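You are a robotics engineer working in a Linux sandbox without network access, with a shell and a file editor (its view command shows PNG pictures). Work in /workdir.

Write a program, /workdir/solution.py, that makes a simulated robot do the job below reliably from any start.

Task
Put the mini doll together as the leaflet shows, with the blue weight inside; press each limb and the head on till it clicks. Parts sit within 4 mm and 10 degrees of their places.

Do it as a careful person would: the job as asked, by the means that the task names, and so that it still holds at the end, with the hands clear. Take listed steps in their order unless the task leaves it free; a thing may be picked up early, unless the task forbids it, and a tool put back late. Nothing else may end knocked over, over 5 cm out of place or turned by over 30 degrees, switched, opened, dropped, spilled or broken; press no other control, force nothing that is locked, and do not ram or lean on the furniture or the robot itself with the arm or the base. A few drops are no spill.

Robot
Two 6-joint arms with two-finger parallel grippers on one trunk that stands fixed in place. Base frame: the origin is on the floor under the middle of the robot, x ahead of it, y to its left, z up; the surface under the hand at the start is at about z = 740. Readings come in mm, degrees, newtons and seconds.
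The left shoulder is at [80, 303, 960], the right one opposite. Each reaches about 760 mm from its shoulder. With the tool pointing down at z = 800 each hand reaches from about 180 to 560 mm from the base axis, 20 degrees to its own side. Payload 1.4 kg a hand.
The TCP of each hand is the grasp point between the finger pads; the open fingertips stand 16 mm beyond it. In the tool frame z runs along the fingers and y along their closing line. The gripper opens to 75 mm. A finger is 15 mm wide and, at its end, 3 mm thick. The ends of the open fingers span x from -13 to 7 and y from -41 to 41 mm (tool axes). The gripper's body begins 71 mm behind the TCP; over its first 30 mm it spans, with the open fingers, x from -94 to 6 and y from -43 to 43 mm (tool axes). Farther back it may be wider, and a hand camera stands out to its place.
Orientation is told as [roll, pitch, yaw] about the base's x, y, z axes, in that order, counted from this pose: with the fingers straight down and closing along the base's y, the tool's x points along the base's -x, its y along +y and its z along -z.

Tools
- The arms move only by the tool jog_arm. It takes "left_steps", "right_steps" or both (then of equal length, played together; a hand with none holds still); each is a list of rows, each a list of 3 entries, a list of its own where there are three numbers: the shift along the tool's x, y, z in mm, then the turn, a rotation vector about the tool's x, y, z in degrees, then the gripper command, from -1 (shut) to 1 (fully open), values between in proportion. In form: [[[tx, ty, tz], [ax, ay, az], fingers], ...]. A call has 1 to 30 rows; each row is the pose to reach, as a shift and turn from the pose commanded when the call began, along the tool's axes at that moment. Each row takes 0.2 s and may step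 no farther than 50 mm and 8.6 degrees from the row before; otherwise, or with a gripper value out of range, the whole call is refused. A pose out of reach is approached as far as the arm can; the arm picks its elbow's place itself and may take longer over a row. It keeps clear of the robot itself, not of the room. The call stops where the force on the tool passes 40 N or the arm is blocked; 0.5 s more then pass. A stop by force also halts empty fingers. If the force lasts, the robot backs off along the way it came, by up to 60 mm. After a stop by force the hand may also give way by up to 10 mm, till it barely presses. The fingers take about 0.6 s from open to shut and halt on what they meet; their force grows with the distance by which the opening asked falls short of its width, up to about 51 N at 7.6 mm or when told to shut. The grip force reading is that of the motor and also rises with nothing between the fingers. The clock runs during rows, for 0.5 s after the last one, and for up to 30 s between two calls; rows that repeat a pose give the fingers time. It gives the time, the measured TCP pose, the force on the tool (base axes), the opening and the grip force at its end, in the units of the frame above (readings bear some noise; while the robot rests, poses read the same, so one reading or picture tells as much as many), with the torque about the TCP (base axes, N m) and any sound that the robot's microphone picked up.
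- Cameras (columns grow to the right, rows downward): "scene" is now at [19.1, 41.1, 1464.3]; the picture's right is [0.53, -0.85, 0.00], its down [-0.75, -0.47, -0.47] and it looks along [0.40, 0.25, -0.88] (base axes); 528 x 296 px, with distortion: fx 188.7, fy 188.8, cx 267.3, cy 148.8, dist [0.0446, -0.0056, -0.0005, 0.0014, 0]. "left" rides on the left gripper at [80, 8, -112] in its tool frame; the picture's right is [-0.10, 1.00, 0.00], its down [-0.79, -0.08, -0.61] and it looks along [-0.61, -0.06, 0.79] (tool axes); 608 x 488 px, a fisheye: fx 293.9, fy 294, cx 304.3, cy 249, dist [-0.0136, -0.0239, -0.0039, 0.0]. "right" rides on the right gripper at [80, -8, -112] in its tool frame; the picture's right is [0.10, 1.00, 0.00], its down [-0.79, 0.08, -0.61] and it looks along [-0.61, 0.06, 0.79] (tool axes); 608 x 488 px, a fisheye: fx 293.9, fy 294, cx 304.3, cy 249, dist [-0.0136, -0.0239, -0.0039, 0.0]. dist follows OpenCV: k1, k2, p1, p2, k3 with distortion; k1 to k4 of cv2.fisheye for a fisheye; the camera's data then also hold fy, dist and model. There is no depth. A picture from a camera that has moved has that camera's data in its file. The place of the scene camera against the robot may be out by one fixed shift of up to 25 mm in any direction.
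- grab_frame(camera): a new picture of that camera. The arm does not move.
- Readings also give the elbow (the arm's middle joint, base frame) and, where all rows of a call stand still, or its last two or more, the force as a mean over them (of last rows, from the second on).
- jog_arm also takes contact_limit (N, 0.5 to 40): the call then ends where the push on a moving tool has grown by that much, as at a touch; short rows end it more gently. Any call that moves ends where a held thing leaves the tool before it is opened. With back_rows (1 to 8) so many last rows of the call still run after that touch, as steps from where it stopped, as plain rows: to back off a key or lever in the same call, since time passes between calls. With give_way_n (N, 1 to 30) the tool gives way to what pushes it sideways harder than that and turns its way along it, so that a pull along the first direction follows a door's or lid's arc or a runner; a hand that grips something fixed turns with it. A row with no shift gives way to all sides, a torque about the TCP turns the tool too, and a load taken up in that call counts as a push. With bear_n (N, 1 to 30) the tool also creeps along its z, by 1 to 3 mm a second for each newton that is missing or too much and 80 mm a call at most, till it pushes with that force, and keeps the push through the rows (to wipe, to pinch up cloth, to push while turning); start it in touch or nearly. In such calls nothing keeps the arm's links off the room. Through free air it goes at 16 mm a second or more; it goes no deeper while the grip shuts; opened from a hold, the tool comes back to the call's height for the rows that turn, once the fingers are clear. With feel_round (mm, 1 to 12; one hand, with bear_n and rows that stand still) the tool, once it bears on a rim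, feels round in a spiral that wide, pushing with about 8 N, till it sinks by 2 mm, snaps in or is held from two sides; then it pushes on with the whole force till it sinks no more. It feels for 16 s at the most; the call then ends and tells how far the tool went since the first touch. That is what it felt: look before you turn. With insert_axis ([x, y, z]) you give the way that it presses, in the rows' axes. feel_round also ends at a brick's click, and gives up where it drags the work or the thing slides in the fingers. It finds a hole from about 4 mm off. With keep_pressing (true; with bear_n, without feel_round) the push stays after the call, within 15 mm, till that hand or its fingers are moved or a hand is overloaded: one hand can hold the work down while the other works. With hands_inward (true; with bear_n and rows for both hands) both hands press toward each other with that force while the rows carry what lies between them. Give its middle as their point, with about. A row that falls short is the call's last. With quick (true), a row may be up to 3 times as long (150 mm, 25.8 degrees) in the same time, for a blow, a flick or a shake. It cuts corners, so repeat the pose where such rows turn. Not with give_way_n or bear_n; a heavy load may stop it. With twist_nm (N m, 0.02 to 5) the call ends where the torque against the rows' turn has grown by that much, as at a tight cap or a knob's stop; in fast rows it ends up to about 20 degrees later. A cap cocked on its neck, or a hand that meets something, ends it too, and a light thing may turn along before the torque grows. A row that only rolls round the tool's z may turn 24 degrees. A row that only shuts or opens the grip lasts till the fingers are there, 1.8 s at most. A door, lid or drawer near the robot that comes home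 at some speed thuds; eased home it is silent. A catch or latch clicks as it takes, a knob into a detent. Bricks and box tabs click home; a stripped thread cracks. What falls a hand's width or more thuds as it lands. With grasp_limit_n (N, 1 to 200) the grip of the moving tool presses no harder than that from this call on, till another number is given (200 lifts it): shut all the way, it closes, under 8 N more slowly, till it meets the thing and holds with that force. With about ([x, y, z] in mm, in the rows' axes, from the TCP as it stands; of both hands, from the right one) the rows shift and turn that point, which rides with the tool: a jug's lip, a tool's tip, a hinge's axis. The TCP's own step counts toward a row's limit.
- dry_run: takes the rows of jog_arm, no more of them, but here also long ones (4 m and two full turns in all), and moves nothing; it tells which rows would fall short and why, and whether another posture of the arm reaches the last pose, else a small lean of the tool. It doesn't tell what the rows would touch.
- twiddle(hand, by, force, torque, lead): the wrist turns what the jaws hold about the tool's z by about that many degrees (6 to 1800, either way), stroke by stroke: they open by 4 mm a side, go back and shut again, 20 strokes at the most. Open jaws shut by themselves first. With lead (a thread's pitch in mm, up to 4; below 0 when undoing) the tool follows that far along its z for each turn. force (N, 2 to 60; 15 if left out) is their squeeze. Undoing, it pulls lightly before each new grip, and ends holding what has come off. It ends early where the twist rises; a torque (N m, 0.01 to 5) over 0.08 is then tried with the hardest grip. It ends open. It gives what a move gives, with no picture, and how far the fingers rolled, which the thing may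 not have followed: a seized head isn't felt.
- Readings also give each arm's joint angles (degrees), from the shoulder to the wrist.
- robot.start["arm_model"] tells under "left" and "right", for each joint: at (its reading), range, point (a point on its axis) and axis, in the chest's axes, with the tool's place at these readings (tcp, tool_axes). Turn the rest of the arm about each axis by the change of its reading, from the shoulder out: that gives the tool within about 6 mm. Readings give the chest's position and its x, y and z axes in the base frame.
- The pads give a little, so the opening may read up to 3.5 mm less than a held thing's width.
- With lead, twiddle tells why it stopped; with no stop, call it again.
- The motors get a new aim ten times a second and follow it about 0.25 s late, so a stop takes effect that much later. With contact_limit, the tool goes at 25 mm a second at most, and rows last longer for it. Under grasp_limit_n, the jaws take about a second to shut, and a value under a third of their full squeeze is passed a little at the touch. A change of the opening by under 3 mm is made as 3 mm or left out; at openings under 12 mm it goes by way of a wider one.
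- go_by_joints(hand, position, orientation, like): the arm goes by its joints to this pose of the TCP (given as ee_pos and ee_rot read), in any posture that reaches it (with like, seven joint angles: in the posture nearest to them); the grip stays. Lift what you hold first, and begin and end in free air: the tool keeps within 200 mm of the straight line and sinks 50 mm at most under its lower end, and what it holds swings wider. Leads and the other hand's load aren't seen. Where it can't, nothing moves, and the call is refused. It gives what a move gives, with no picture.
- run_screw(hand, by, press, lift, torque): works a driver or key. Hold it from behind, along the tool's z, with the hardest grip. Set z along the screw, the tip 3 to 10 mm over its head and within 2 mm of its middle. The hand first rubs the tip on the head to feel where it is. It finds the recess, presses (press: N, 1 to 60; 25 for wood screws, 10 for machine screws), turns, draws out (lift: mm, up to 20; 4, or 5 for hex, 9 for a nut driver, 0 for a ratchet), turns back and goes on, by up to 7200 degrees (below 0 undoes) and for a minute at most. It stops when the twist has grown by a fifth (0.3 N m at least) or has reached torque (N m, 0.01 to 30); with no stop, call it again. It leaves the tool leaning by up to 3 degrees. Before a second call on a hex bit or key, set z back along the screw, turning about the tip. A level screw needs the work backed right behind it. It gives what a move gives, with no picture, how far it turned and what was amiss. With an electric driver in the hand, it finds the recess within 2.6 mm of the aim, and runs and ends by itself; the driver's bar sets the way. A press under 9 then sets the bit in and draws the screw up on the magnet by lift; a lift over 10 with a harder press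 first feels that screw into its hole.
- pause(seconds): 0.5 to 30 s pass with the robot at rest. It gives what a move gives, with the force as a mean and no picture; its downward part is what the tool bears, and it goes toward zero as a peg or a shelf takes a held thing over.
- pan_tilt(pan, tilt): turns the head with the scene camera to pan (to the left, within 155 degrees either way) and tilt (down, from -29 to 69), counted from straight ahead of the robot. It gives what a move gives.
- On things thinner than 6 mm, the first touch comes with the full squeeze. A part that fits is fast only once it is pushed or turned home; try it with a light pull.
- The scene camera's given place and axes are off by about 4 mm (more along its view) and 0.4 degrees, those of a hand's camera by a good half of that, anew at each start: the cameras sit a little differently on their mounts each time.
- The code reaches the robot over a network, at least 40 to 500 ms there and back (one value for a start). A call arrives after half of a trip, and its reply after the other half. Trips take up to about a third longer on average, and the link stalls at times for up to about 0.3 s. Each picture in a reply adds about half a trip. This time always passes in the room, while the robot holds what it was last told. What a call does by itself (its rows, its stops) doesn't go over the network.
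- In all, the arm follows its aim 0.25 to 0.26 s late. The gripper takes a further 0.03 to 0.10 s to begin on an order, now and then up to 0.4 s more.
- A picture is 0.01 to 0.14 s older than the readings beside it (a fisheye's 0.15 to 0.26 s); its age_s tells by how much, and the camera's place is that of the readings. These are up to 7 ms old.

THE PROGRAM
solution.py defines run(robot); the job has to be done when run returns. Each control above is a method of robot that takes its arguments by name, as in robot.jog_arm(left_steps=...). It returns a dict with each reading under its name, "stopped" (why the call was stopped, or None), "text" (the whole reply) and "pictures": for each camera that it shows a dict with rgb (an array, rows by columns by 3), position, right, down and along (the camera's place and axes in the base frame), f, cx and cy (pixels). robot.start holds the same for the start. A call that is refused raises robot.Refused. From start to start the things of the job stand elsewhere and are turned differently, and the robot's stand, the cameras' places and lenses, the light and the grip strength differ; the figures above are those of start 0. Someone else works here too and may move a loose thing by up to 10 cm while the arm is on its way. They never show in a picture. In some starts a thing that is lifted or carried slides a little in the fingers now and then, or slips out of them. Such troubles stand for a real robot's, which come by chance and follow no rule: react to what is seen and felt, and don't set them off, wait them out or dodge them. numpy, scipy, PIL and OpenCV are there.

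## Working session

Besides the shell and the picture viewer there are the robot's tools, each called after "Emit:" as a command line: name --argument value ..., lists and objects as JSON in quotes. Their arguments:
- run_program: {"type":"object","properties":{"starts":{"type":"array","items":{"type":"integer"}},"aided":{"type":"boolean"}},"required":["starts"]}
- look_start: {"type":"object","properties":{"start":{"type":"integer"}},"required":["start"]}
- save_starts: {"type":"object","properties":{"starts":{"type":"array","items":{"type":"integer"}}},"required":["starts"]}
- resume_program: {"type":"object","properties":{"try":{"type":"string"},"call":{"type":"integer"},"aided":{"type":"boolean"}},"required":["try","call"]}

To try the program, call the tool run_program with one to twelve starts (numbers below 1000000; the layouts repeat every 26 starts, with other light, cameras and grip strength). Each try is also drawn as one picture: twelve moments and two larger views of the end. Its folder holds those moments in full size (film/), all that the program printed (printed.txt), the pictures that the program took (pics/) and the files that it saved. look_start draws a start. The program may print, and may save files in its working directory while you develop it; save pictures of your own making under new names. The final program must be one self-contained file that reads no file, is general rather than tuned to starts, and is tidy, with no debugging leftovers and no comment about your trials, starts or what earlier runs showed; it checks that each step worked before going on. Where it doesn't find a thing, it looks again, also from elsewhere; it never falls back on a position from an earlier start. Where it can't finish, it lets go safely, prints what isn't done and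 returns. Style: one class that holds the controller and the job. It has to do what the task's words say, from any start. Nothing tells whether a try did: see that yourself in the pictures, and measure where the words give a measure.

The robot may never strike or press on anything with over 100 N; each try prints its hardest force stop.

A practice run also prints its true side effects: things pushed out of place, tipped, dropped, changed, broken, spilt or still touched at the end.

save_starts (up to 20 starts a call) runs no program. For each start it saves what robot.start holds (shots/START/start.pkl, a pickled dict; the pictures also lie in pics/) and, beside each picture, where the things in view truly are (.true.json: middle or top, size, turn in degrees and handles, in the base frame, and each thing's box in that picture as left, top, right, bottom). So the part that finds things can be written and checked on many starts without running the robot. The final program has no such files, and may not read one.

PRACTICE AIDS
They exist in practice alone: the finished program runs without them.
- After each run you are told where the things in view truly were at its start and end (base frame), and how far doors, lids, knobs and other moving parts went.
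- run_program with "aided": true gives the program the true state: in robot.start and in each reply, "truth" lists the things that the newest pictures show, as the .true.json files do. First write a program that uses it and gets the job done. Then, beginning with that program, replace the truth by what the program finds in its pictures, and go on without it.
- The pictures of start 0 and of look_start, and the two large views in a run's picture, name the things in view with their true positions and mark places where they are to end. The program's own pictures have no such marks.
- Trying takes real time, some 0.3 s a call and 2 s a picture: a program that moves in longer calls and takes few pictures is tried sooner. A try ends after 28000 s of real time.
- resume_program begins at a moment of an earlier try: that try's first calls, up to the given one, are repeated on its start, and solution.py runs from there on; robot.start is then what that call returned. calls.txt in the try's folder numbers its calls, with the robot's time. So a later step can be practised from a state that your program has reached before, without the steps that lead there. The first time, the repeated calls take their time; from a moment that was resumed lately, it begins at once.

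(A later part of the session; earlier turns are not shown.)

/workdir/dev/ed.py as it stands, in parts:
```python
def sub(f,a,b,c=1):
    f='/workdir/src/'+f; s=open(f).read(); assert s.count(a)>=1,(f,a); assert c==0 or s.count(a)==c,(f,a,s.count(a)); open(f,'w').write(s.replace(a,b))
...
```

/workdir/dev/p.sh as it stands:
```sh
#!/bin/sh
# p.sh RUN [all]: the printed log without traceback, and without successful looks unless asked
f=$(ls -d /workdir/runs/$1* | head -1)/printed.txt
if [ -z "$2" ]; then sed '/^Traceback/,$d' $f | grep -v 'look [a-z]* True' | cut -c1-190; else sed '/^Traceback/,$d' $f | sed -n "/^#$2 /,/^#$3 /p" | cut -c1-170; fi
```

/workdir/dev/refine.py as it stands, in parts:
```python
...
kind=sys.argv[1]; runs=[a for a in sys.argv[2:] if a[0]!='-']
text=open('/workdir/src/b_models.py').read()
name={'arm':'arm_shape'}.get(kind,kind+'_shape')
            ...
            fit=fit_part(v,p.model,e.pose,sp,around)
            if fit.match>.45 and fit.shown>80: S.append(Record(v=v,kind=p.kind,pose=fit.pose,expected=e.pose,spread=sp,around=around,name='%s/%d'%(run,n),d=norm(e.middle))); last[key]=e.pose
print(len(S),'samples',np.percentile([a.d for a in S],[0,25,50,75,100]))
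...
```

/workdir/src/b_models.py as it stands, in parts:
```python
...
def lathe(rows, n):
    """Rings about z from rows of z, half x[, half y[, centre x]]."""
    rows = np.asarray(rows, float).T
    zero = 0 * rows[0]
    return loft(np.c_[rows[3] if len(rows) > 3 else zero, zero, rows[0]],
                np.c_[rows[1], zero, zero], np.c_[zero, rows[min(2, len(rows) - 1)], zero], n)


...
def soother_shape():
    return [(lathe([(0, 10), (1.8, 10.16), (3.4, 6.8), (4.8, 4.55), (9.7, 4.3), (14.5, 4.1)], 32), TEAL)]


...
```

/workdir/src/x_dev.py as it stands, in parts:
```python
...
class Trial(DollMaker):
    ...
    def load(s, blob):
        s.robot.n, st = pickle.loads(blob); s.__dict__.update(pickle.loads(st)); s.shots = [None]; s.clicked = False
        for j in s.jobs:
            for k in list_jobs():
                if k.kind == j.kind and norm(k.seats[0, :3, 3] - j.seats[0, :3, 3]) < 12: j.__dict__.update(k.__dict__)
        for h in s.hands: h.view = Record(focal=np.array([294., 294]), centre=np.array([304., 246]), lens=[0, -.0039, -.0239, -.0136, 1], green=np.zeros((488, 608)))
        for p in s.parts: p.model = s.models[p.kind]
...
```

View /workdir/tmp/a.png

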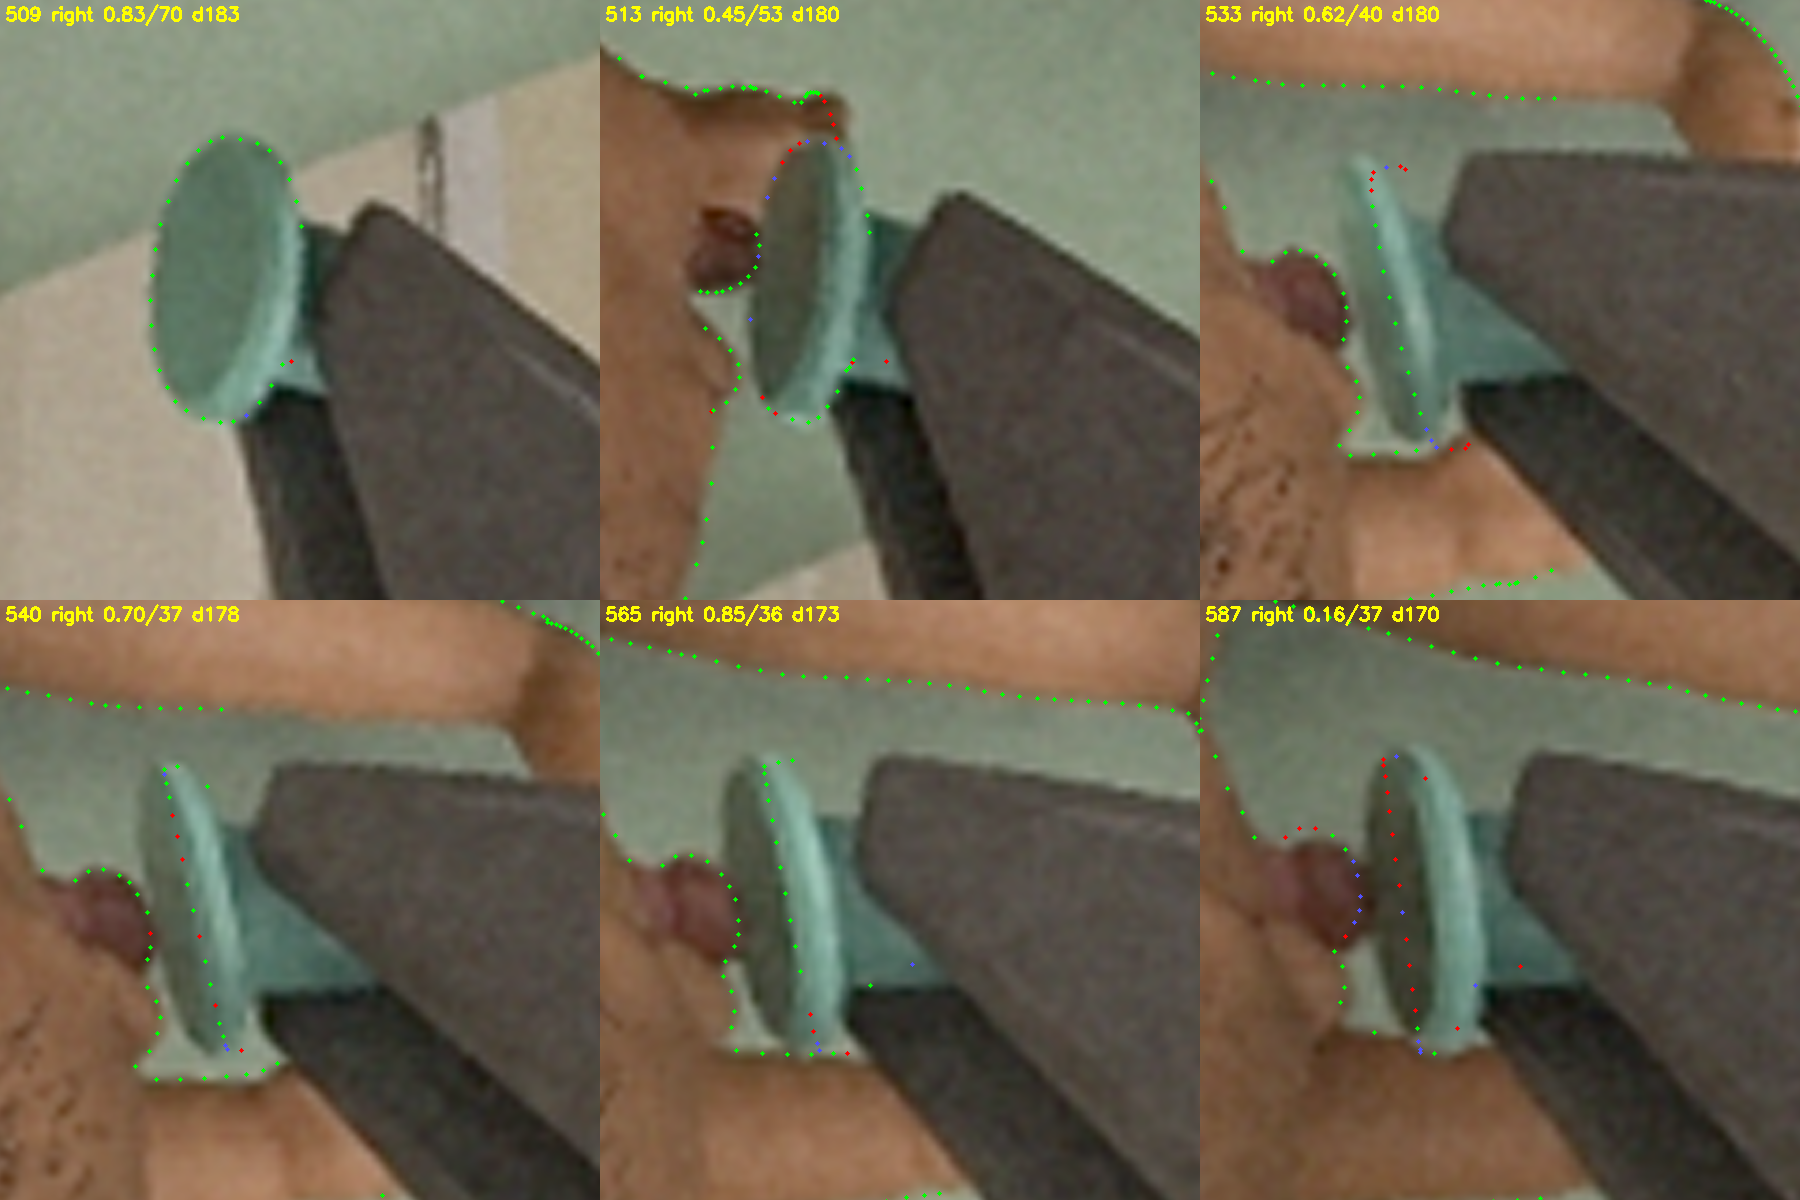

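```bash
cd /workdir; export OMP_NUM_THREADS=1 OPENBLAS_NUM_THREADS=1; dev/p.sh 036_start0 487 510 | cut -c1-150; dev/p.sh 036_start0 638 688 | cut -c1-150 | grep -e look | cut -c1-30 | tr '\n' ' '; cd dev; R=40 python3 ov.py 036_start0 soother 493 495 502 657 659 686
```

```text
#487 look right True torso:0.87/147/0 head:0.95/187/0 leg:0.98/120/0 leg:0.97/126/0 lefta:0.95/106/0 !right:0.69/23/0
#487 done head [ 0.01  0.26 -0.44  0.5  -0.09  0.22]
#487 JOB soother
#487 PICK left soother at [275.47 146.72 740.88   0.     0.07  -1.01] tilt -24
#491 look left True torso:0.68/87/1 leg:0.99/132/0 leg:1.01/115/0 right:0.92/46/0 sooth:0.89/78/3
#493 look left True leg:0.87/128/0 leg:0.93/124/1 sooth:0.83/97/0
#495 look left True leg:0.85/113/0 sooth:0.75/111/0
#497 look left True sooth:0.94/122/1
#501 look left True leg:0.79/112/0 sooth:0.82/41/0
#502 picked 10.9 [-0.23 -0.12 -0.14 -0.61  0.53 -0.4 ]
#504 look left True torso:0.92/225/6 head:0.95/215/0 leg:0.88/150/1 lefta:0.94/178/0 right:0.92/182/0 sooth:0.89/40/0
#505 look left True torso:0.92/234/0 head:0.95/211/0 leg:0.89/150/0 lefta:0.94/178/0 right:0.92/182/0 sooth:0.90/40/0
#509 look right True torso:0.99/89/0 head:0.96/279/0 leg:0.97/140/0 right:0.76/55/0 sooth:0.83/70/0
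#510 look left True torso:0.88/211/0 head:0.96/154/0 leg:0.93/280/0 leg:0.89/218/0 lefta:0.94/178/0 right:0.80/179/0 sooth:0.86/36/0
#642 look left True torso:0.87 #644 look left True leg:0.88/3 #650 look left True leg:0.97/3 #652 look left True torso:0.84 #656 look right True torso:0.8 #658 look right True torso:0.8 #660 look right True torso:0.8 #662 look right True leg:0.95/ #668 look right True leg:0.90/ #672 look right True torso:0.9 #673 look right True torso:0.9 #676 look left True torso:0.87 #677 look right True torso:0.8 #680 look left False torso:0.8 #681 look right True torso:0.8 #682 look left True torso:0.90 #683 look right True torso:0.7 #686 look right True torso:0.8 #688 look right True torso:0.9 Traceback (most recent call last):
  File "/workdir/dev/ov.py", line 8, in <module>
    s,v=both(run,n); p=[p for p in s.parts if p.kind.replace(' ','')==kind or str(p.index)==kind][0]
        ~~~~^^^^^^^
  File "/workdir/dev/off.py", line 18, in both
    s=state(run,n); p=pic(run,n); h=s.hands[p['hand']=='right']; v=make_view(p,h.table); v.hand=h; return s,v
  File "/workdir/dev/off.py", line 13, in state
    s=blank(); f=glob.glob(rundir(run)+'/**/%s.pkl'%(name if isinstance(name,str) else '%04d'%name),recursive=True)[0]
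                 ~~~~~~~~~~~~~~~~~~~~~~~~~~~~~~~~~~~~~~~~~~~~~~~~~~~~~~~~~~~~~~~~~~~~~~~~~~~~~~~~~~~~~~~~~~~~~~~~~~^^^
IndexError: list index out of range
```

View /workdir/tmp/a.png

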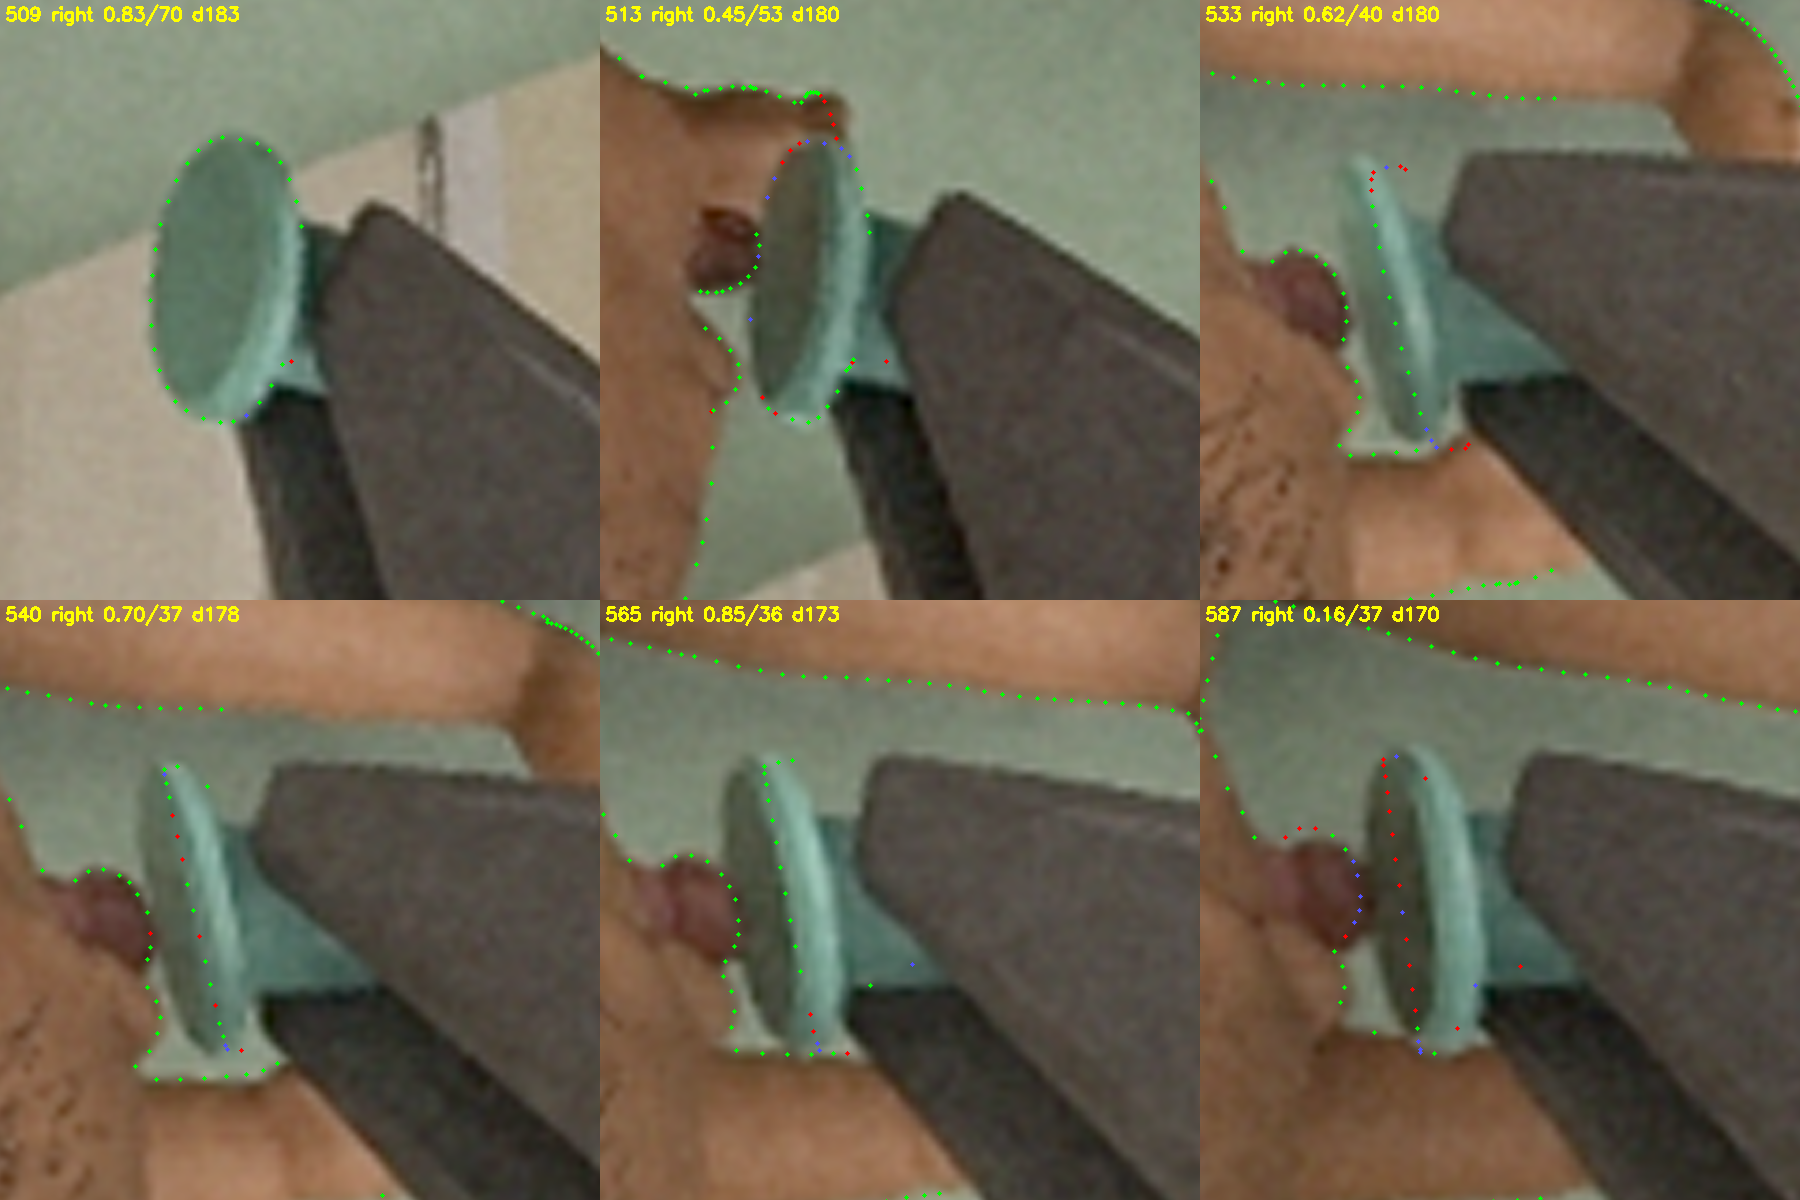

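```bash
cd /workdir/dev; export OMP_NUM_THREADS=1 OPENBLAS_NUM_THREADS=1; R=40 python3 ov.py 036_start0 soother 493 497 501 650 662 686
```

```text
(no output)
```

View /workdir/tmp/a.png

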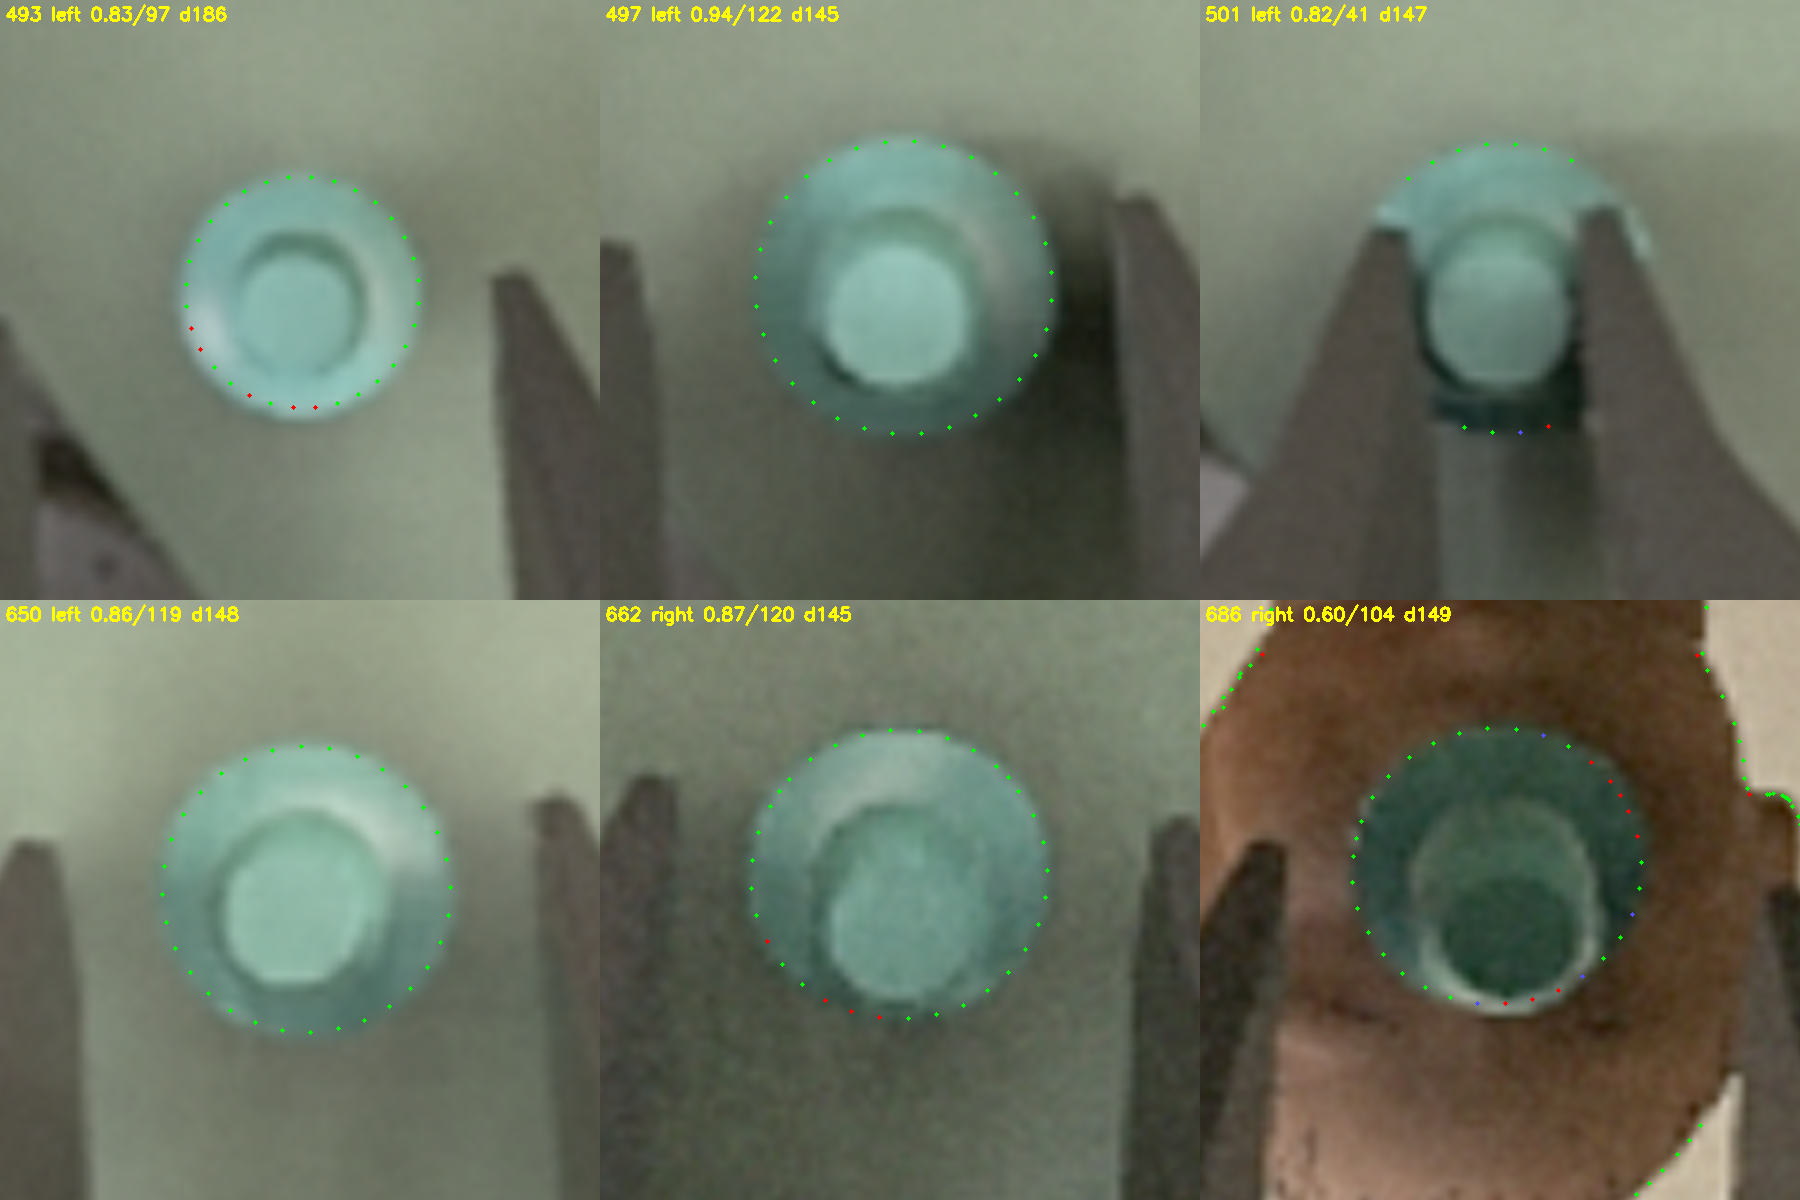

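```bash
cd /workdir/dev; export OMP_NUM_THREADS=1 OPENBLAS_NUM_THREADS=1; python3 -c "
import pickle
L=pickle.load(open('/workdir/tmp/layouts.pkl','rb'))
for n in (0,1,2,3):
  for t in L[n]:
    if 'sooth' in t['name'] or n==0: print(t)
"; for r in 1 4 8 24; do echo == $r; ../dev/p.sh 036_start$r 1 9999 | grep -n 'sooth' | grep look | awk '{for(i=5;i<=NF;i++) if($i ~ /sooth/) printf "%s %s %s; ", $1,$3,$i}' | sed 's/[0-9]*:#/#/g' | cut -c1-2500; echo; done
```

```text
{'name': 'mini doll torso', 'centre': [356.0, 137.0, 788.0], 'size': [58.0, 50.0, 96.0], 'yaw': 31.0, 'tilt': 0, 'foot_top_z': [740.0, 836.0], 'box': [390, 166, 440, 231]}
{'name': 'body weight', 'centre': [318.0, 423.0, 781.0], 'size': [21.0, 21.0, 82.0], 'yaw': 127.0, 'tilt': 0, 'foot_top_z': [740.0, 822.0], 'box': [546, 188, 578, 225]}
{'name': 'mini doll leg', 'centre': [373.0, 279.0, 758.0], 'size': [36.0, 27.0, 82.0], 'yaw': -21.0, 'tilt': 90, 'foot_top_z': [740.0, 776.0], 'box': [462, 187, 511, 236]}
{'name': 'mini doll leg', 'centre': [387.0, -19.0, 758.0], 'size': [36.0, 27.0, 82.0], 'yaw': 19.0, 'tilt': 90, 'foot_top_z': [740.0, 776.0], 'box': [278, 167, 306, 226]}
{'name': 'mini doll arm', 'centre': [528.0, 319.0, 750.0], 'size': [63.0, 22.0, 45.0], 'yaw': -172.0, 'tilt': 93, 'foot_top_z': [737.0, 763.0], 'box': [453, 267, 483, 297]}
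{'name': 'mini doll arm', 'centre': [573.0, 56.0, 750.0], 'size': [63.0, 22.0, 45.0], 'yaw': -159.0, 'tilt': 94, 'foot_top_z': [737.0, 763.0], 'box': [314, 278, 345, 306]}
{'name': 'mini doll head', 'centre': [477.0, 162.0, 774.0], 'size': [61.0, 64.0, 68.0], 'yaw': -143.0, 'tilt': 0, 'foot_top_z': [740.0, 808.0], 'box': [402, 244, 423, 265]}
{'name': 'magnetic soother', 'centre': [275.0, 152.0, 748.0], 'size': [21.0, 21.0, 15.0], 'yaw': -89.0, 'tilt': 0, 'foot_top_z': [740.0, 755.0], 'box': [420, 122, 438, 139]}
{'name': 'magnetic soother', 'centre': [606.0, 50.0, 748.0], 'size': [21.0, 21.0, 15.0], 'yaw': 26.0, 'tilt': 0, 'foot_top_z': [740.0, 755.0], 'box': [487, 302, 497, 312]}
{'name': 'magnetic soother', 'centre': [411.0, 132.0, 748.0], 'size': [21.0, 21.0, 15.0], 'yaw': 30.0, 'tilt': 0, 'foot_top_z': [740.0, 755.0], 'box': [551, 244, 559, 253]}
{'name': 'magnetic soother', 'centre': [274.0, -285.0, 748.0], 'size': [21.0, 21.0, 15.0], 'yaw': 61.0, 'tilt': 0, 'foot_top_z': [740.0, 755.0], 'box': [424, 128, 441, 146]}
== 1

== 4

== 8

== 24
```

```bash
cd /workdir/dev; export OMP_NUM_THREADS=1 OPENBLAS_NUM_THREADS=1; python3 - <<'EOF'
from ed import *
sub('b_models.py','lathe([(0, 10), (1.8, 10.16), (3.4, 6.8), (4.8, 4.55), (9.7, 4.3), (14.5, 4.1)], 32)','lathe([(0, 9.8), (0.7, 21/2), (1.9, 21/2), (2.9, 9.5), (3.5, 6.0), (8, 5.9), (13.6, 5.9), (15, 4.7)], 48)')
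EOF
cat ed.py; sed -i 's/fit.shown>80/fit.shown>float(os.environ.get("SHOWN",80))/' refine.py; SD=0.5 IT=4 FAR=300 SHOWN=55 python3 refine.py soother $(cd ../runs; ls -d 036* 03[0-5]* 029* 028* | tr '\n' ' ')
```

```text
def sub(f,a,b,c=1):
    f='/workdir/src/'+f; s=open(f).read(); assert s.count(a)>=1,(f,a); assert c==0 or s.count(a)==c,(f,a,s.count(a)); open(f,'w').write(s.replace(a,b))
def cut(f,a,b,new):
    """replace from the start of a up to (not including) b"""
    f='/workdir/src/'+f; s=open(f).read(); i=s.index(a); j=s.index(b,i+1) if b else len(s); open(f,'w').write(s[:i]+new+s[j:])
151 samples [ 65.04 150.29 184.36 237.68 298.11]
0 median res 0.275 match 0.834 step 0.80 bias -0.00
1 median res 0.221 match 0.886 step 0.30 bias -0.00
2 median res 0.199 match 0.893 step 0.26 bias -0.00
3 median res 0.184 match 0.901 step 0.28 bias -0.00
4 median res 0.180 match 0.905 step 0.18 bias -0.00
def soother_shape():
    return [(lathe([(0, 8.78), (1.61, 21/2), (1.87, 21/2), (2.35, 10.09), (3.76, 5.57), (8, 6.14), (12.95, 5.62), (15, 3.71)], 48), TEAL)]
```

View /workdir/tmp/a.png

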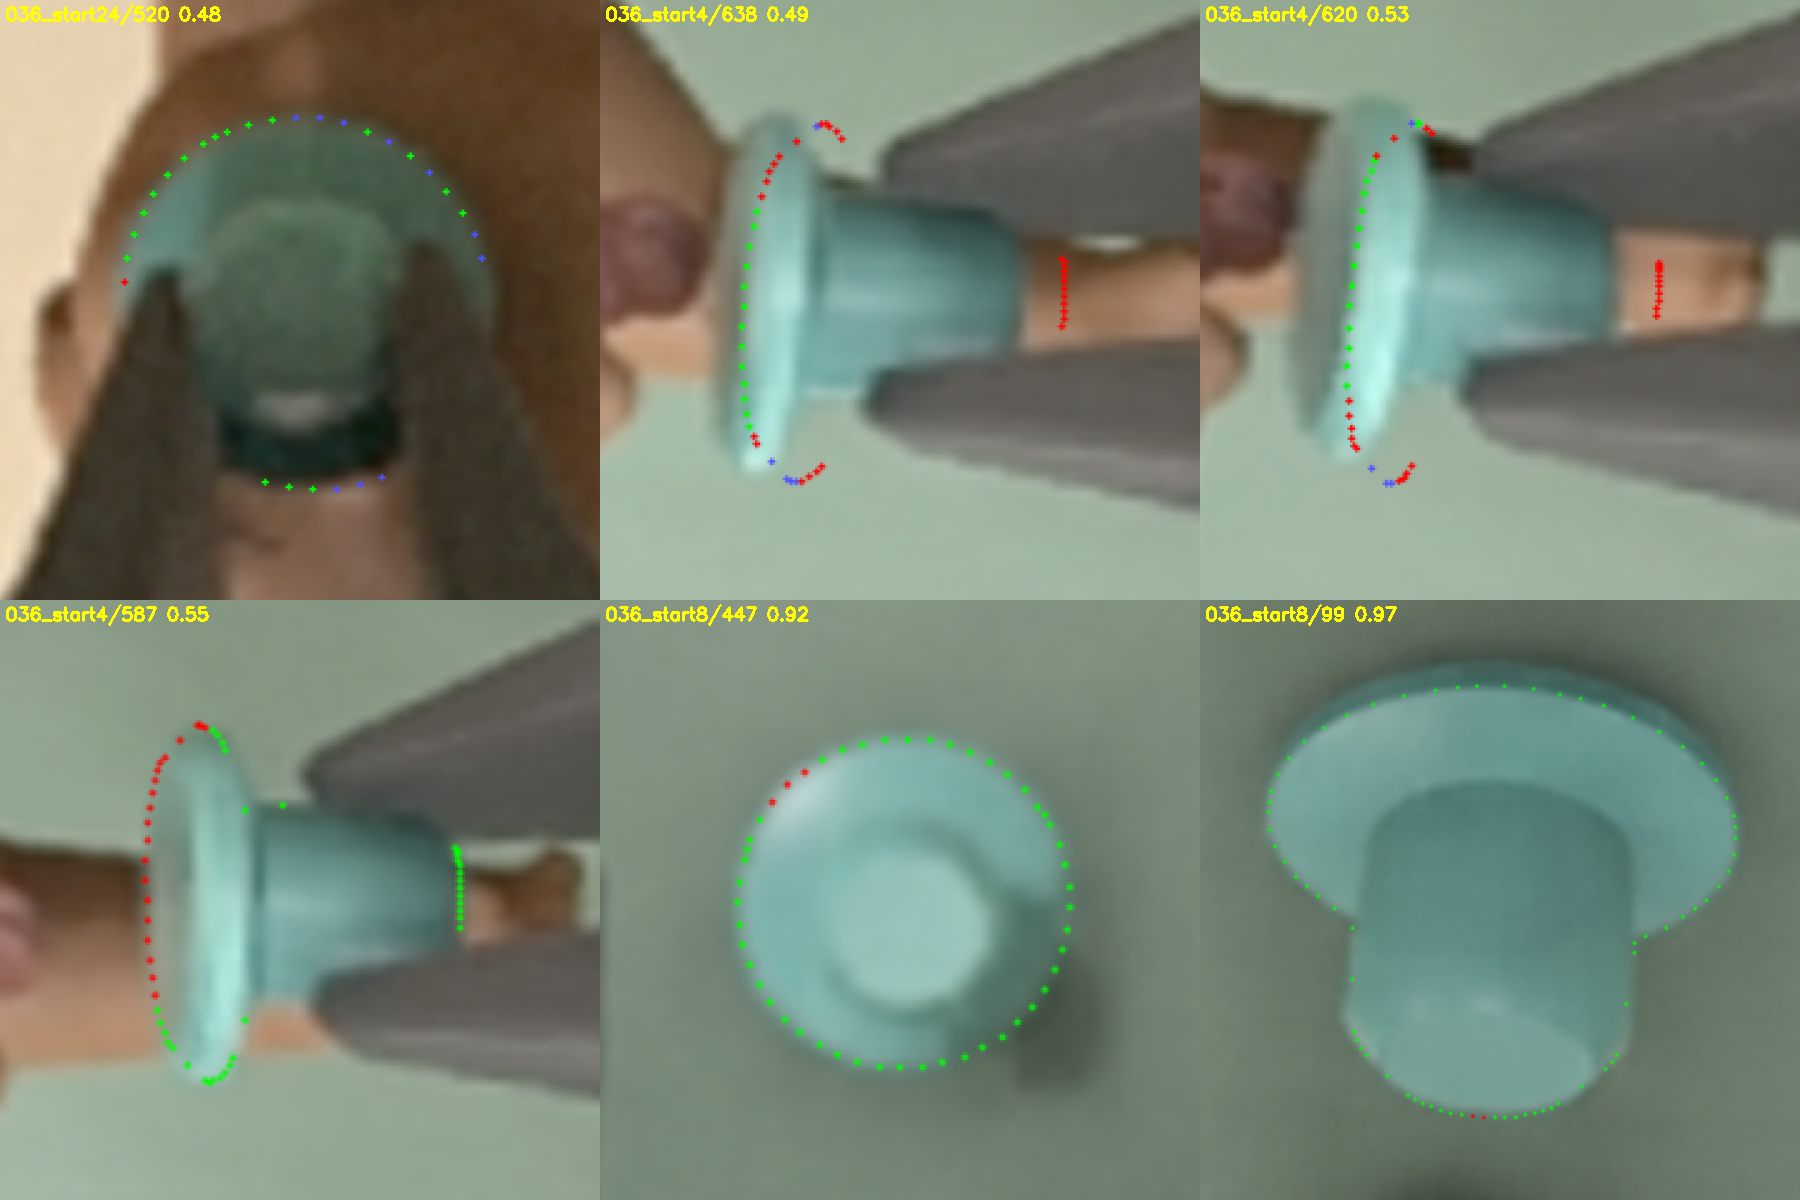

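```bash
cd /workdir; for r in 1 4 8 24; do echo == $r; dev/p.sh 036_start$r | sed -n '/JOB soother/,$p' | grep -v ' look ' | cut -c1-130 | head -70; done
```

```text
== 1
#476 JOB soother
#476 PICK left soother at [534.55   5.73 739.96   0.06   0.09  53.23] tilt -24
Setback: no room to take the soother
#482 RECOVER [('assemble', 2137), ('assemble', 1931), ('pick', 2121), ('pick', 1773), ('grip', 1751)]
#484 JOB soother
#484 PICK left soother at [534.28   5.58 740.46   0.02   0.34  60.8 ] tilt -24
#496 picked 10.1 [ 0.93 -0.46  0.55  0.52  0.78 -0.58]
Setback: lost sight of the soother or of the doll
#507 RECOVER [('assemble', 2137), ('assemble', 1937), ('watch', 2126), ('watch', 1837)]
#509 JOB soother
#509 PICK left soother at [ 447.08  129.06  944.62  112.43  -32.   -109.46] tilt 65
#510 picked 10.3 [-0.  0.  0.  0.  0.  0.]
Setback: lost sight of the soother or of the doll
#521 RECOVER [('assemble', 2137), ('assemble', 1937), ('watch', 2126), ('watch', 1837)]
#523 PICK left soother at [ 445.78  130.53  945.38  112.22  -35.25 -110.34] tilt 66
#524 picked 10.3 [0. 0. 0. 0. 0. 0.]
#524 PUT [342.65 122.54 740.     0.     0.    67.26]
#536 put [ 0.53  0.64  0.57  0.05  0.22 -6.67]
#536 JOB soother
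#536 PICK left soother at [342.26 123.27 740.57  -0.09   0.22  60.59] tilt -24
#550 settle left False 6 [ 0.55  0.29 -0.04  0.56  0.16  0.39] bias [ 0.01 -0.13 -0.13 -0.04  0.03 -0.09] band [0.24 0.5  0.42 0.5
#553 picked 10.5 [-0.38 -0.45  0.35  0.04 -0.32  0.29]
Setback: the soother doesn't show in the hand
#557 RECOVER [('assemble', 2137), ('assemble', 1933), ('inspect', 1767)]
#559 PICK left soother at [440.04 125.54 978.68 -99.96 -39.05  99.08] tilt 65
#559 picked 10.5 [-0. -0.  0.  0.  0.  0.]
#559 PUT [336.3  100.68 740.     0.     0.    16.29]
#572 put [ 0.15 -2.22  0.74 -0.37  0.41 -4.06]
#572 JOB soother
#572 PICK left soother at [337.07  98.59 740.74  -0.42   0.35  12.23] tilt -24
#584 picked 10.4 [-0.3  -0.48  0.17 -1.61 -0.16 -0.85]
#591 read [ -0.44 -13.18  24.16] seen [ -0.17 -13.32  22.15   5.4   -0.31   0.58] F [-0.9 -0.2  0.8]
#595 read [0.04 0.26 2.66] seen [ 0.1   0.4   2.53  0.71  1.8  -3.02] F [-1.6  0.8 -0.2]
#596 jog_arm ['heard: snap']
#600 done soother [ 0.03  0.66  0.44  0.98  0.2  -0.  ]
The doll is put together.
== 4
#529 JOB soother
#529 PICK left soother at [570.85  82.33 740.02   0.49   0.69  54.47] tilt -24
#546 picked 10.4 [ 0.82 -0.21  0.43 -0.67 -0.98 -0.41]
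#556 read [-13.41   4.54  24.7 ] seen [-12.71   1.82  23.91 -11.79  -8.38   0.9 ] F [-0.5  0.2  0.6]
#564 read [ 0.29 -0.56  4.94] seen [-0.13 -0.85  6.77 -7.45 -7.71  0.24] F [-1.5  2.4  0.4]
Setback: lost sight of the soother or of the doll
#571 RECOVER [('assemble', 2137), ('assemble', 1939), ('engage', 1877), ('watch', 2126), ('watch', 1837)]
#574 JOB soother
#574 PICK left soother at [ 416.91 -121.66  931.67  115.76   -8.19 -116.18] tilt 86
#575 picked 10.4 [0. 0. 0. 0. 0. 0.]
#582 read [-9.13 -7.91 24.55] seen [-9.32 -7.98 21.76  6.27 -3.08  3.64] F [-0.5  3.7  1.9]
#588 read [0.41 2.48 4.49] seen [ 1.85  1.44  8.46 -2.1   2.43 -1.25] F [-1.9  3.2  1.2]
#592 read [-2.35 -1.44  3.66] seen [-2.56 -0.78  4.15  0.6  -0.54  2.95] F [-1.4  1.6  0.6]
#596 read [1.03 0.45 4.67] seen [ 0.79  0.6   4.79 -0.24 -0.72  2.78] F [-2.   3.1  2. ]
#601 read [-0.1  -0.07  0.86] seen [ 1.09  0.93  3.78  2.01 -1.42  1.41] F [-3.8  3.1  2.4]
#605 read [ 2.45 -0.89  4.66] seen [ 1.31 -0.66  3.99 -0.14 -1.05 -0.14] F [-3.2  4.3  2. ]
#608 read [ 1.91 -0.17  0.82] seen [ 1.67  2.51  4.24 -3.87 -2.48  0.34] F [-2.4  3.   2.1]
#612 read [ 1.42 -0.39  6.09] seen [-0.24 -0.61  4.63 -0.28 -1.61 -0.62] F [-2.3  2.7  1.2]
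#617 read [ 2.85 -0.49 -0.64] seen [ 4.38  0.62  3.31 -3.4   0.88 -1.87] F [-0.7 -0.9  0.3]
#623 read [-4.46 -1.61  6.  ] seen [-5.28 -1.16  5.24  1.07  0.02 -0.5 ] F [-2.3  2.9  2.9]
#627 read [ 1.89 -0.8   5.41] seen [ 0.76 -1.26  4.19  0.33 -1.21 -0.98] F [-3.   2.9  1.6]
#632 read [ 0.15 -2.35 -2.41] seen [ 2.92 -0.58  3.53 -1.82  2.08 -1.5 ] F [-1.   2.5  2.2]
#636 read [ 0.26 -0.72  4.48] seen [ 0.75 -1.1   4.08  0.31 -0.26 -0.91] F [-2.4  1.6  2.2]
#641 read [-3.38 -0.79 -3.13] seen [ 1.82 -1.03  3.77 -3.34  3.78  3.11] F [-2.6  2.2  1.6]
#645 read [-3.87  0.01  4.87] seen [-4.88  2.13  4.85  1.28 -0.93  0.08] F [-2.6  3.   1.6]
#651 read [-3.79 -1.78  3.9 ] seen [-7.78  2.41  4.54 -1.89  0.07 -3.44] F [-2.6  3.2  1.5]
#659 read [ 1.17 -4.17  5.19] seen [ 1.01 -6.51  1.16  4.83 11.42  2.99] F [-1.9  2.3  2.8]
#665 read [ 4.21 -0.23  4.77] seen [ 2.46 -1.96  1.02  3.11 -1.11 -1.15] F [-2.4  2.2  1.2]
#670 read [-1.37  1.5  -5.94] seen [ 2.6   2.33  0.93 -1.71  3.75  3.27] F [-1.7 -0.7  2. ]
Setback: the soother won't enter
#670 RECOVER [('assemble', 2137), ('assemble', 1939), ('engage', 1882)]
#673 JOB soother
#673 PICK left soother at [ 423.36 -119.48  923.85  -97.31  -40.04  103.24] tilt 59
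#674 picked 10.4 [-0. -0.  0.  0.  0.  0.]
#681 read [-11.26   6.33  23.33] seen [-13.2    5.1   20.08  -1.18  -1.82  -0.07] F [0.1 0.4 0.8]
#685 read [0.8  1.69 3.56] seen [1.23 2.38 6.28 1.65 0.65 2.6 ] F [-3.3  2.2  1.1]
#689 read [ 0.6  -0.4   3.33] seen [ 0.49 -0.64  3.6  -0.36  0.63  0.47] F [-1.8  2.6  0.9]
#692 read [-0.56  0.99 -0.74] seen [ 0.74 -0.1   2.31  1.53  0.69  0.46] F [-0.1 -2.9 -1.4]
#696 read [-1.38 -0.38  3.3 ] seen [-1.7   2.07  1.13 -2.07  0.38  0.54] F [-2.3  2.6  2. ]
#700 read [ 0.59 -0.44  3.17] seen [ 0.21 -0.37  2.82 -0.42  0.48  0.28] F [-1.4  2.9  0.7]
#701 jog_arm ['heard: snap']
#705 done soother [ 0.66  0.08  0.4   0.28 -0.97 -0.  ]
The doll is put together.
== 8
#442 JOB soother
#442 PICK right soother at [419.95  58.52 740.73  -0.08  -0.05  -1.89] tilt -24
#459 picked 10.2 [-0.32  1.27  1.    0.54  0.19 -1.04]
#467 read [  5.38 -10.96  23.26] seen [  5.47 -10.81  23.54   0.48  -2.26   0.16] F [0.  1.  0.9]
Setback: lost sight of the soother or of the doll
#475 RECOVER [('assemble', 2137), ('assemble', 1939), ('engage', 1871), ('watch', 2126), ('watch', 1837)]
#478 JOB soother
#478 PICK right soother at [434.31 165.9  933.4  -48.42 -82.43  45.27] tilt 65
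#479 picked 10.5 [ 0. -0.  0.  0.  0.  0.]
#486 read [  6.35 -10.92  24.02] seen [  6.42 -12.02  20.64  -1.09  -8.48   0.15] F [-1.8 -1.4  0.1]
#495 read [-22.6    8.32  11.49] seen [-25.5    9.44  10.01   6.01  11.92   2.3 ] F [-0.4 -1.  -0.7]
#499 read [16.84 -5.96  2.81] seen [17.76 -4.57  3.9  -0.7   4.41 -1.18] F [-1.5 -2.7  0.7]
#503 read [ 6.75 -3.12  3.67] seen [ 7.34 -3.17  3.7   0.76 -0.24  1.5 ] F [-2.3 -2.9  2.1]
#509 read [ 1.45 -1.77  3.17] seen [ 1.31 -1.62  3.05  0.27  0.41 -1.02] F [-1.5 -3.1  0.9]
Setback: lost sight of the soother or of the doll
#516 RECOVER [('assemble', 2137), ('assemble', 1939), ('engage', 1877), ('watch', 2126), ('watch', 1837)]
#519 JOB soother
#519 PICK right soother at [438.28 165.98 933.7  -52.45 -83.86  48.26] tilt 69
#520 picked 10.5 [-0.  0.  0.  0.  0.  0.]
#527 read [ 2.47 -5.99 26.82] seen [ 1.93 -7.47 21.3   0.1  -5.14  6.77] F [-1.2 -4.4  0.4]
Setback: lost sight of the soother or of the doll
#535 RECOVER [('assemble', 2137), ('assemble', 1939), ('engage', 1871), ('watch', 2126), ('watch', 1837)]
Setback: no way to move the soother
#538 RECOVER [('prepare', 2129), ('prepare', 1714), ('restage', 1649)]
Setback: no way to move the soother
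#539 RECOVER [('prepare', 2129), ('prepare', 1714), ('restage', 1649)]
Setback: no way to move the soother
#540 RECOVER [('prepare', 2129), ('prepare', 1714), ('restage', 1649)]
Setback: no way to move the soother
#541 RECOVER [('prepare', 2129), ('prepare', 1714), ('restage', 1649)]
Setback: no way to move the soother
#542 RECOVER [('prepare', 2129), ('prepare', 1714), ('restage', 1649)]
Setback: no way to move the soother
#543 RECOVER [('prepare', 2129), ('prepare', 1714), ('restage', 1649)]
Setback: no way to move the soother
#544 RECOVER [('prepare', 2129), ('prepare', 1714), ('restage', 1649)]
Setback: no way to move the soother
#545 RECOVER [('prepare', 2129), ('prepare', 1714), ('restage', 1649)]
#546 RECOVER []
#547 RECOVER []
#548 RECOVER []
Not fitted: soother
== 24
#434 JOB soother
#434 PICK left soother at [590.6  109.4  740.85   0.06   0.51   0.5 ] tilt -24
#437 FORGET soother
#437 FOUND soother [623.  91. 740.  -0.  -0.   0.] merit 0.94
Setback: no room to take the soother
#437 RECOVER [('assemble', 2137), ('assemble', 1931), ('pick', 2121), ('pick', 1773), ('grip', 1751)]
#439 STOPPED stopped in row 9 (left hand): the force on the tool passed its limit at 40 N (the readings are from after the stop); 
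#439 PICK left soother at [623.43  91.2  740.5   -0.08  -0.03   0.11] tilt 32
#441 FORGET soother
#441 FOUND soother [613. 101. 740.  -0.  -0.  -0.] merit 0.90
#443 FORGET soother
#443 FOUND soother [603. 106. 740.   0.   0.  -0.] merit 0.86
#453 settle left False 6 [-3.36  1.05 -7.65  0.86  1.37  0.15] bias [-0.04 -0.03 -0.25 -0.31 -0.08  0.05] band [0.18 0.76 0.47 0.6
Setback: the fingers missed the soother
#454 RECOVER [('prepare', 2129), ('prepare', 1724), ('restage', 1648), ('move', 1629), ('pick', 2121), ('pick', 1773), ('grip', 17
#458 JOB soother
#458 PICK left soother at [600.57 104.71 739.88  -0.     0.02   0.03] tilt -32
#460 FORGET soother
#460 FOUND soother [593. 111. 740.   0.   0.  -0.] merit 0.96
#472 settle left False 6 [ 1.46 -0.25 -2.58  1.24 -0.66  1.35] bias [-0.04  0.27 -0.44 -0.46 -0.08  0.05] band [0.18 0.84 0.42 0.6
#475 picked 10.4 [ 3.95  4.06 -2.76  1.39 -1.23  1.36]
#484 read [-14.44 -16.87  25.14] seen [-14.81 -17.28  21.26   4.62  -5.17   1.96] F [-0.3  0.2  1.8]
#490 read [-4.84 -4.64  3.64] seen [-3.4  -5.9   3.23 -3.02 -0.11 -0.78] F [-1.9  1.   1.4]
#494 read [-2.91 -1.61  5.72] seen [-3.61 -1.24  5.57 -0.53 -1.78 -1.74] F [-1.3  0.1  0.5]
#500 read [-1.86 -0.13  4.32] seen [-1.   -0.77  4.4  -1.28 -2.98  0.42] F [-2.4  1.5  1. ]
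#503 read [-0.29 -0.4  -0.2 ] seen [ 0.04  1.7   3.43 -0.33  0.71 -1.81] F [-3.7  0.9  1.6]
#509 read [-1.32 -2.89  3.62] seen [ 0.5  -4.55  2.69 -1.92 -2.29  1.4 ] F [-2.8  1.1  1.2]
#515 read [1.17 2.37 5.71] seen [ 0.2   1.8   3.8   0.73 -3.86 -0.83] F [-2.6  0.8  0.6]
#520 read [ 0.27  0.25 -0.19] seen [ 0.7   1.    3.74 -3.65 -3.86  1.37] F [-1.4  0.2  2.4]
#526 read [-0.64  1.32  5.42] seen [ 0.04  0.64  5.87 -1.2  -3.07 -0.38] F [-2.8  1.1  0.4]
#533 read [1.01 2.28 0.99] seen [ 4.31  3.06  4.76  5.42 -4.44 -2.64] F [-2.5  0.8  1.6]
#539 read [-3.03 -0.5   5.55] seen [-5.33  0.2   6.85 -1.44 -0.88  0.98] F [-1.5  1.1  1.9]
#545 read [-1.85 -2.02  5.34] seen [-0.49 -3.02  6.27 -1.14  3.41  1.13] F [-2.4  0.9  1. ]
#551 read [-0.99  0.89  6.32] seen [-1.26  1.6   6.17 -0.29 -1.16 -0.03] F [-2.7  2.2  0.5]
#554 read [ 0.26  0.82 -0.67] seen [ 4.    1.9   4.82 -0.82  4.66 -2.44] F [-2.2 -0.2  1.4]
#558 read [-2.62  0.46  5.69] seen [-2.54  1.71  6.55  0.48  0.4  -2.39] F [-3.4  1.6  1.6]
#563 read [-2.35  1.14 -0.93] seen [-0.64  4.22  5.27 -2.9   3.07  2.08] F [-2.4  0.   0.7]
#567 read [-4.18 -3.53  4.12] seen [-5.59 -0.19  5.63 -1.02  2.23 -4.35] F [-1.3  0.1  0.5]
#575 read [2.58 0.43 6.4 ] seen [ 2.87 -2.94  2.11  1.5   3.69 10.49] F [-2.4  0.5  1.6]
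Setback: the soother won't enter
#575 RECOVER [('assemble', 2137), ('assemble', 1939), ('engage', 1882)]
#578 PICK left soother at [421.87 154.39 958.6  -98.75  -6.14  92.23] tilt 64
#579 picked 10.4 [-0. -0.  0.  0.  0.  0.]
#579 PUT [443.99 276.69 740.     0.     0.   167.01]
#590 settle left False 6 [ 3.64  0.2  -0.32  0.36  1.27 -0.68] bias [ 0.12  0.6  -0.2  -0.48  0.22 -0.04] band [0.2  0.92 0.43 0.6
#596 put [7.81 3.42 0.73 0.19 0.33 0.09]
#596 JOB soother
#596 PICK left soother at [435.61 275.11 740.73  -0.45   0.33 167.1 ] tilt -16
#610 settle left False 6 [-0.14 -1.15 -0.87 -0.44 -0.45  0.02] bias [ 0.12  0.6  -0.21 -0.56  0.22 -0.04] band [0.2  1.   0.35 0.7
#613 picked 19.1 [-0.45  1.79 -0.98  3.2  -0.19  0.03]
Setback: the soother doesn't show in the hand
#617 RECOVER [('assemble', 2137), ('assemble', 1933), ('inspect', 1767)]
#618 PICK left soother at [420.7  156.17 912.13 -74.24 -46.94  55.08] tilt 71
#618 picked 19.1 [0. 0. 0. 0. 0. 0.]
#618 PUT [437.03 276.68 740.     0.     0.   104.59]
#632 put [ 0.67 -3.17  0.36  0.15 -0.22 16.56]
#632 JOB soother
#632 PICK left soother at [439.92 278.13 740.36   0.32  -0.02 121.15] tilt -32
#646 settle left False 6 [ 1.03  0.71 -3.11 -1.02  0.36 -1.49] bias [ 0.06  0.6  -0.38 -0.57  0.2  -0.01] band [0.22 1.   0.37 0.7
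#649 picked 19.1 [ 0.31 -1.04 -1.07 -0.31  0.5  -1.44]
Setback: lost sight of the soother or of the doll
#661 RECOVER [('assemble', 2137), ('assemble', 1937), ('watch', 2126), ('watch', 1837)]
#663 PICK left soother at [419.81 152.58 974.16 -36.57 -76.19   5.11] tilt 52
#664 picked 19.1 [-0. -0.  0.  0.  0.  0.]
#664 PUT [377.18 292.47 740.     0.     0.   138.38]
#676 settle left False 6 [-0.83 -0.11 -2.81 -0.59  0.43 -0.36] bias [ 0.03  0.6  -0.26 -0.6   0.14  0.01] band [0.22 1.   0.34 0.7
#682 put [-1.18 -0.43  0.6  -0.12  0.03  3.26]
#682 JOB soother
#682 PICK left soother at [378.34 292.01 740.6   -0.1   -0.13 141.64] tilt -24
#696 settle left False 6 [ 1.58  0.34 -2.49  0.08  0.    0.04] bias [ 0.03  0.6  -0.4  -0.51  0.14  0.01] band [0.22 1.   0.19 0.6
```

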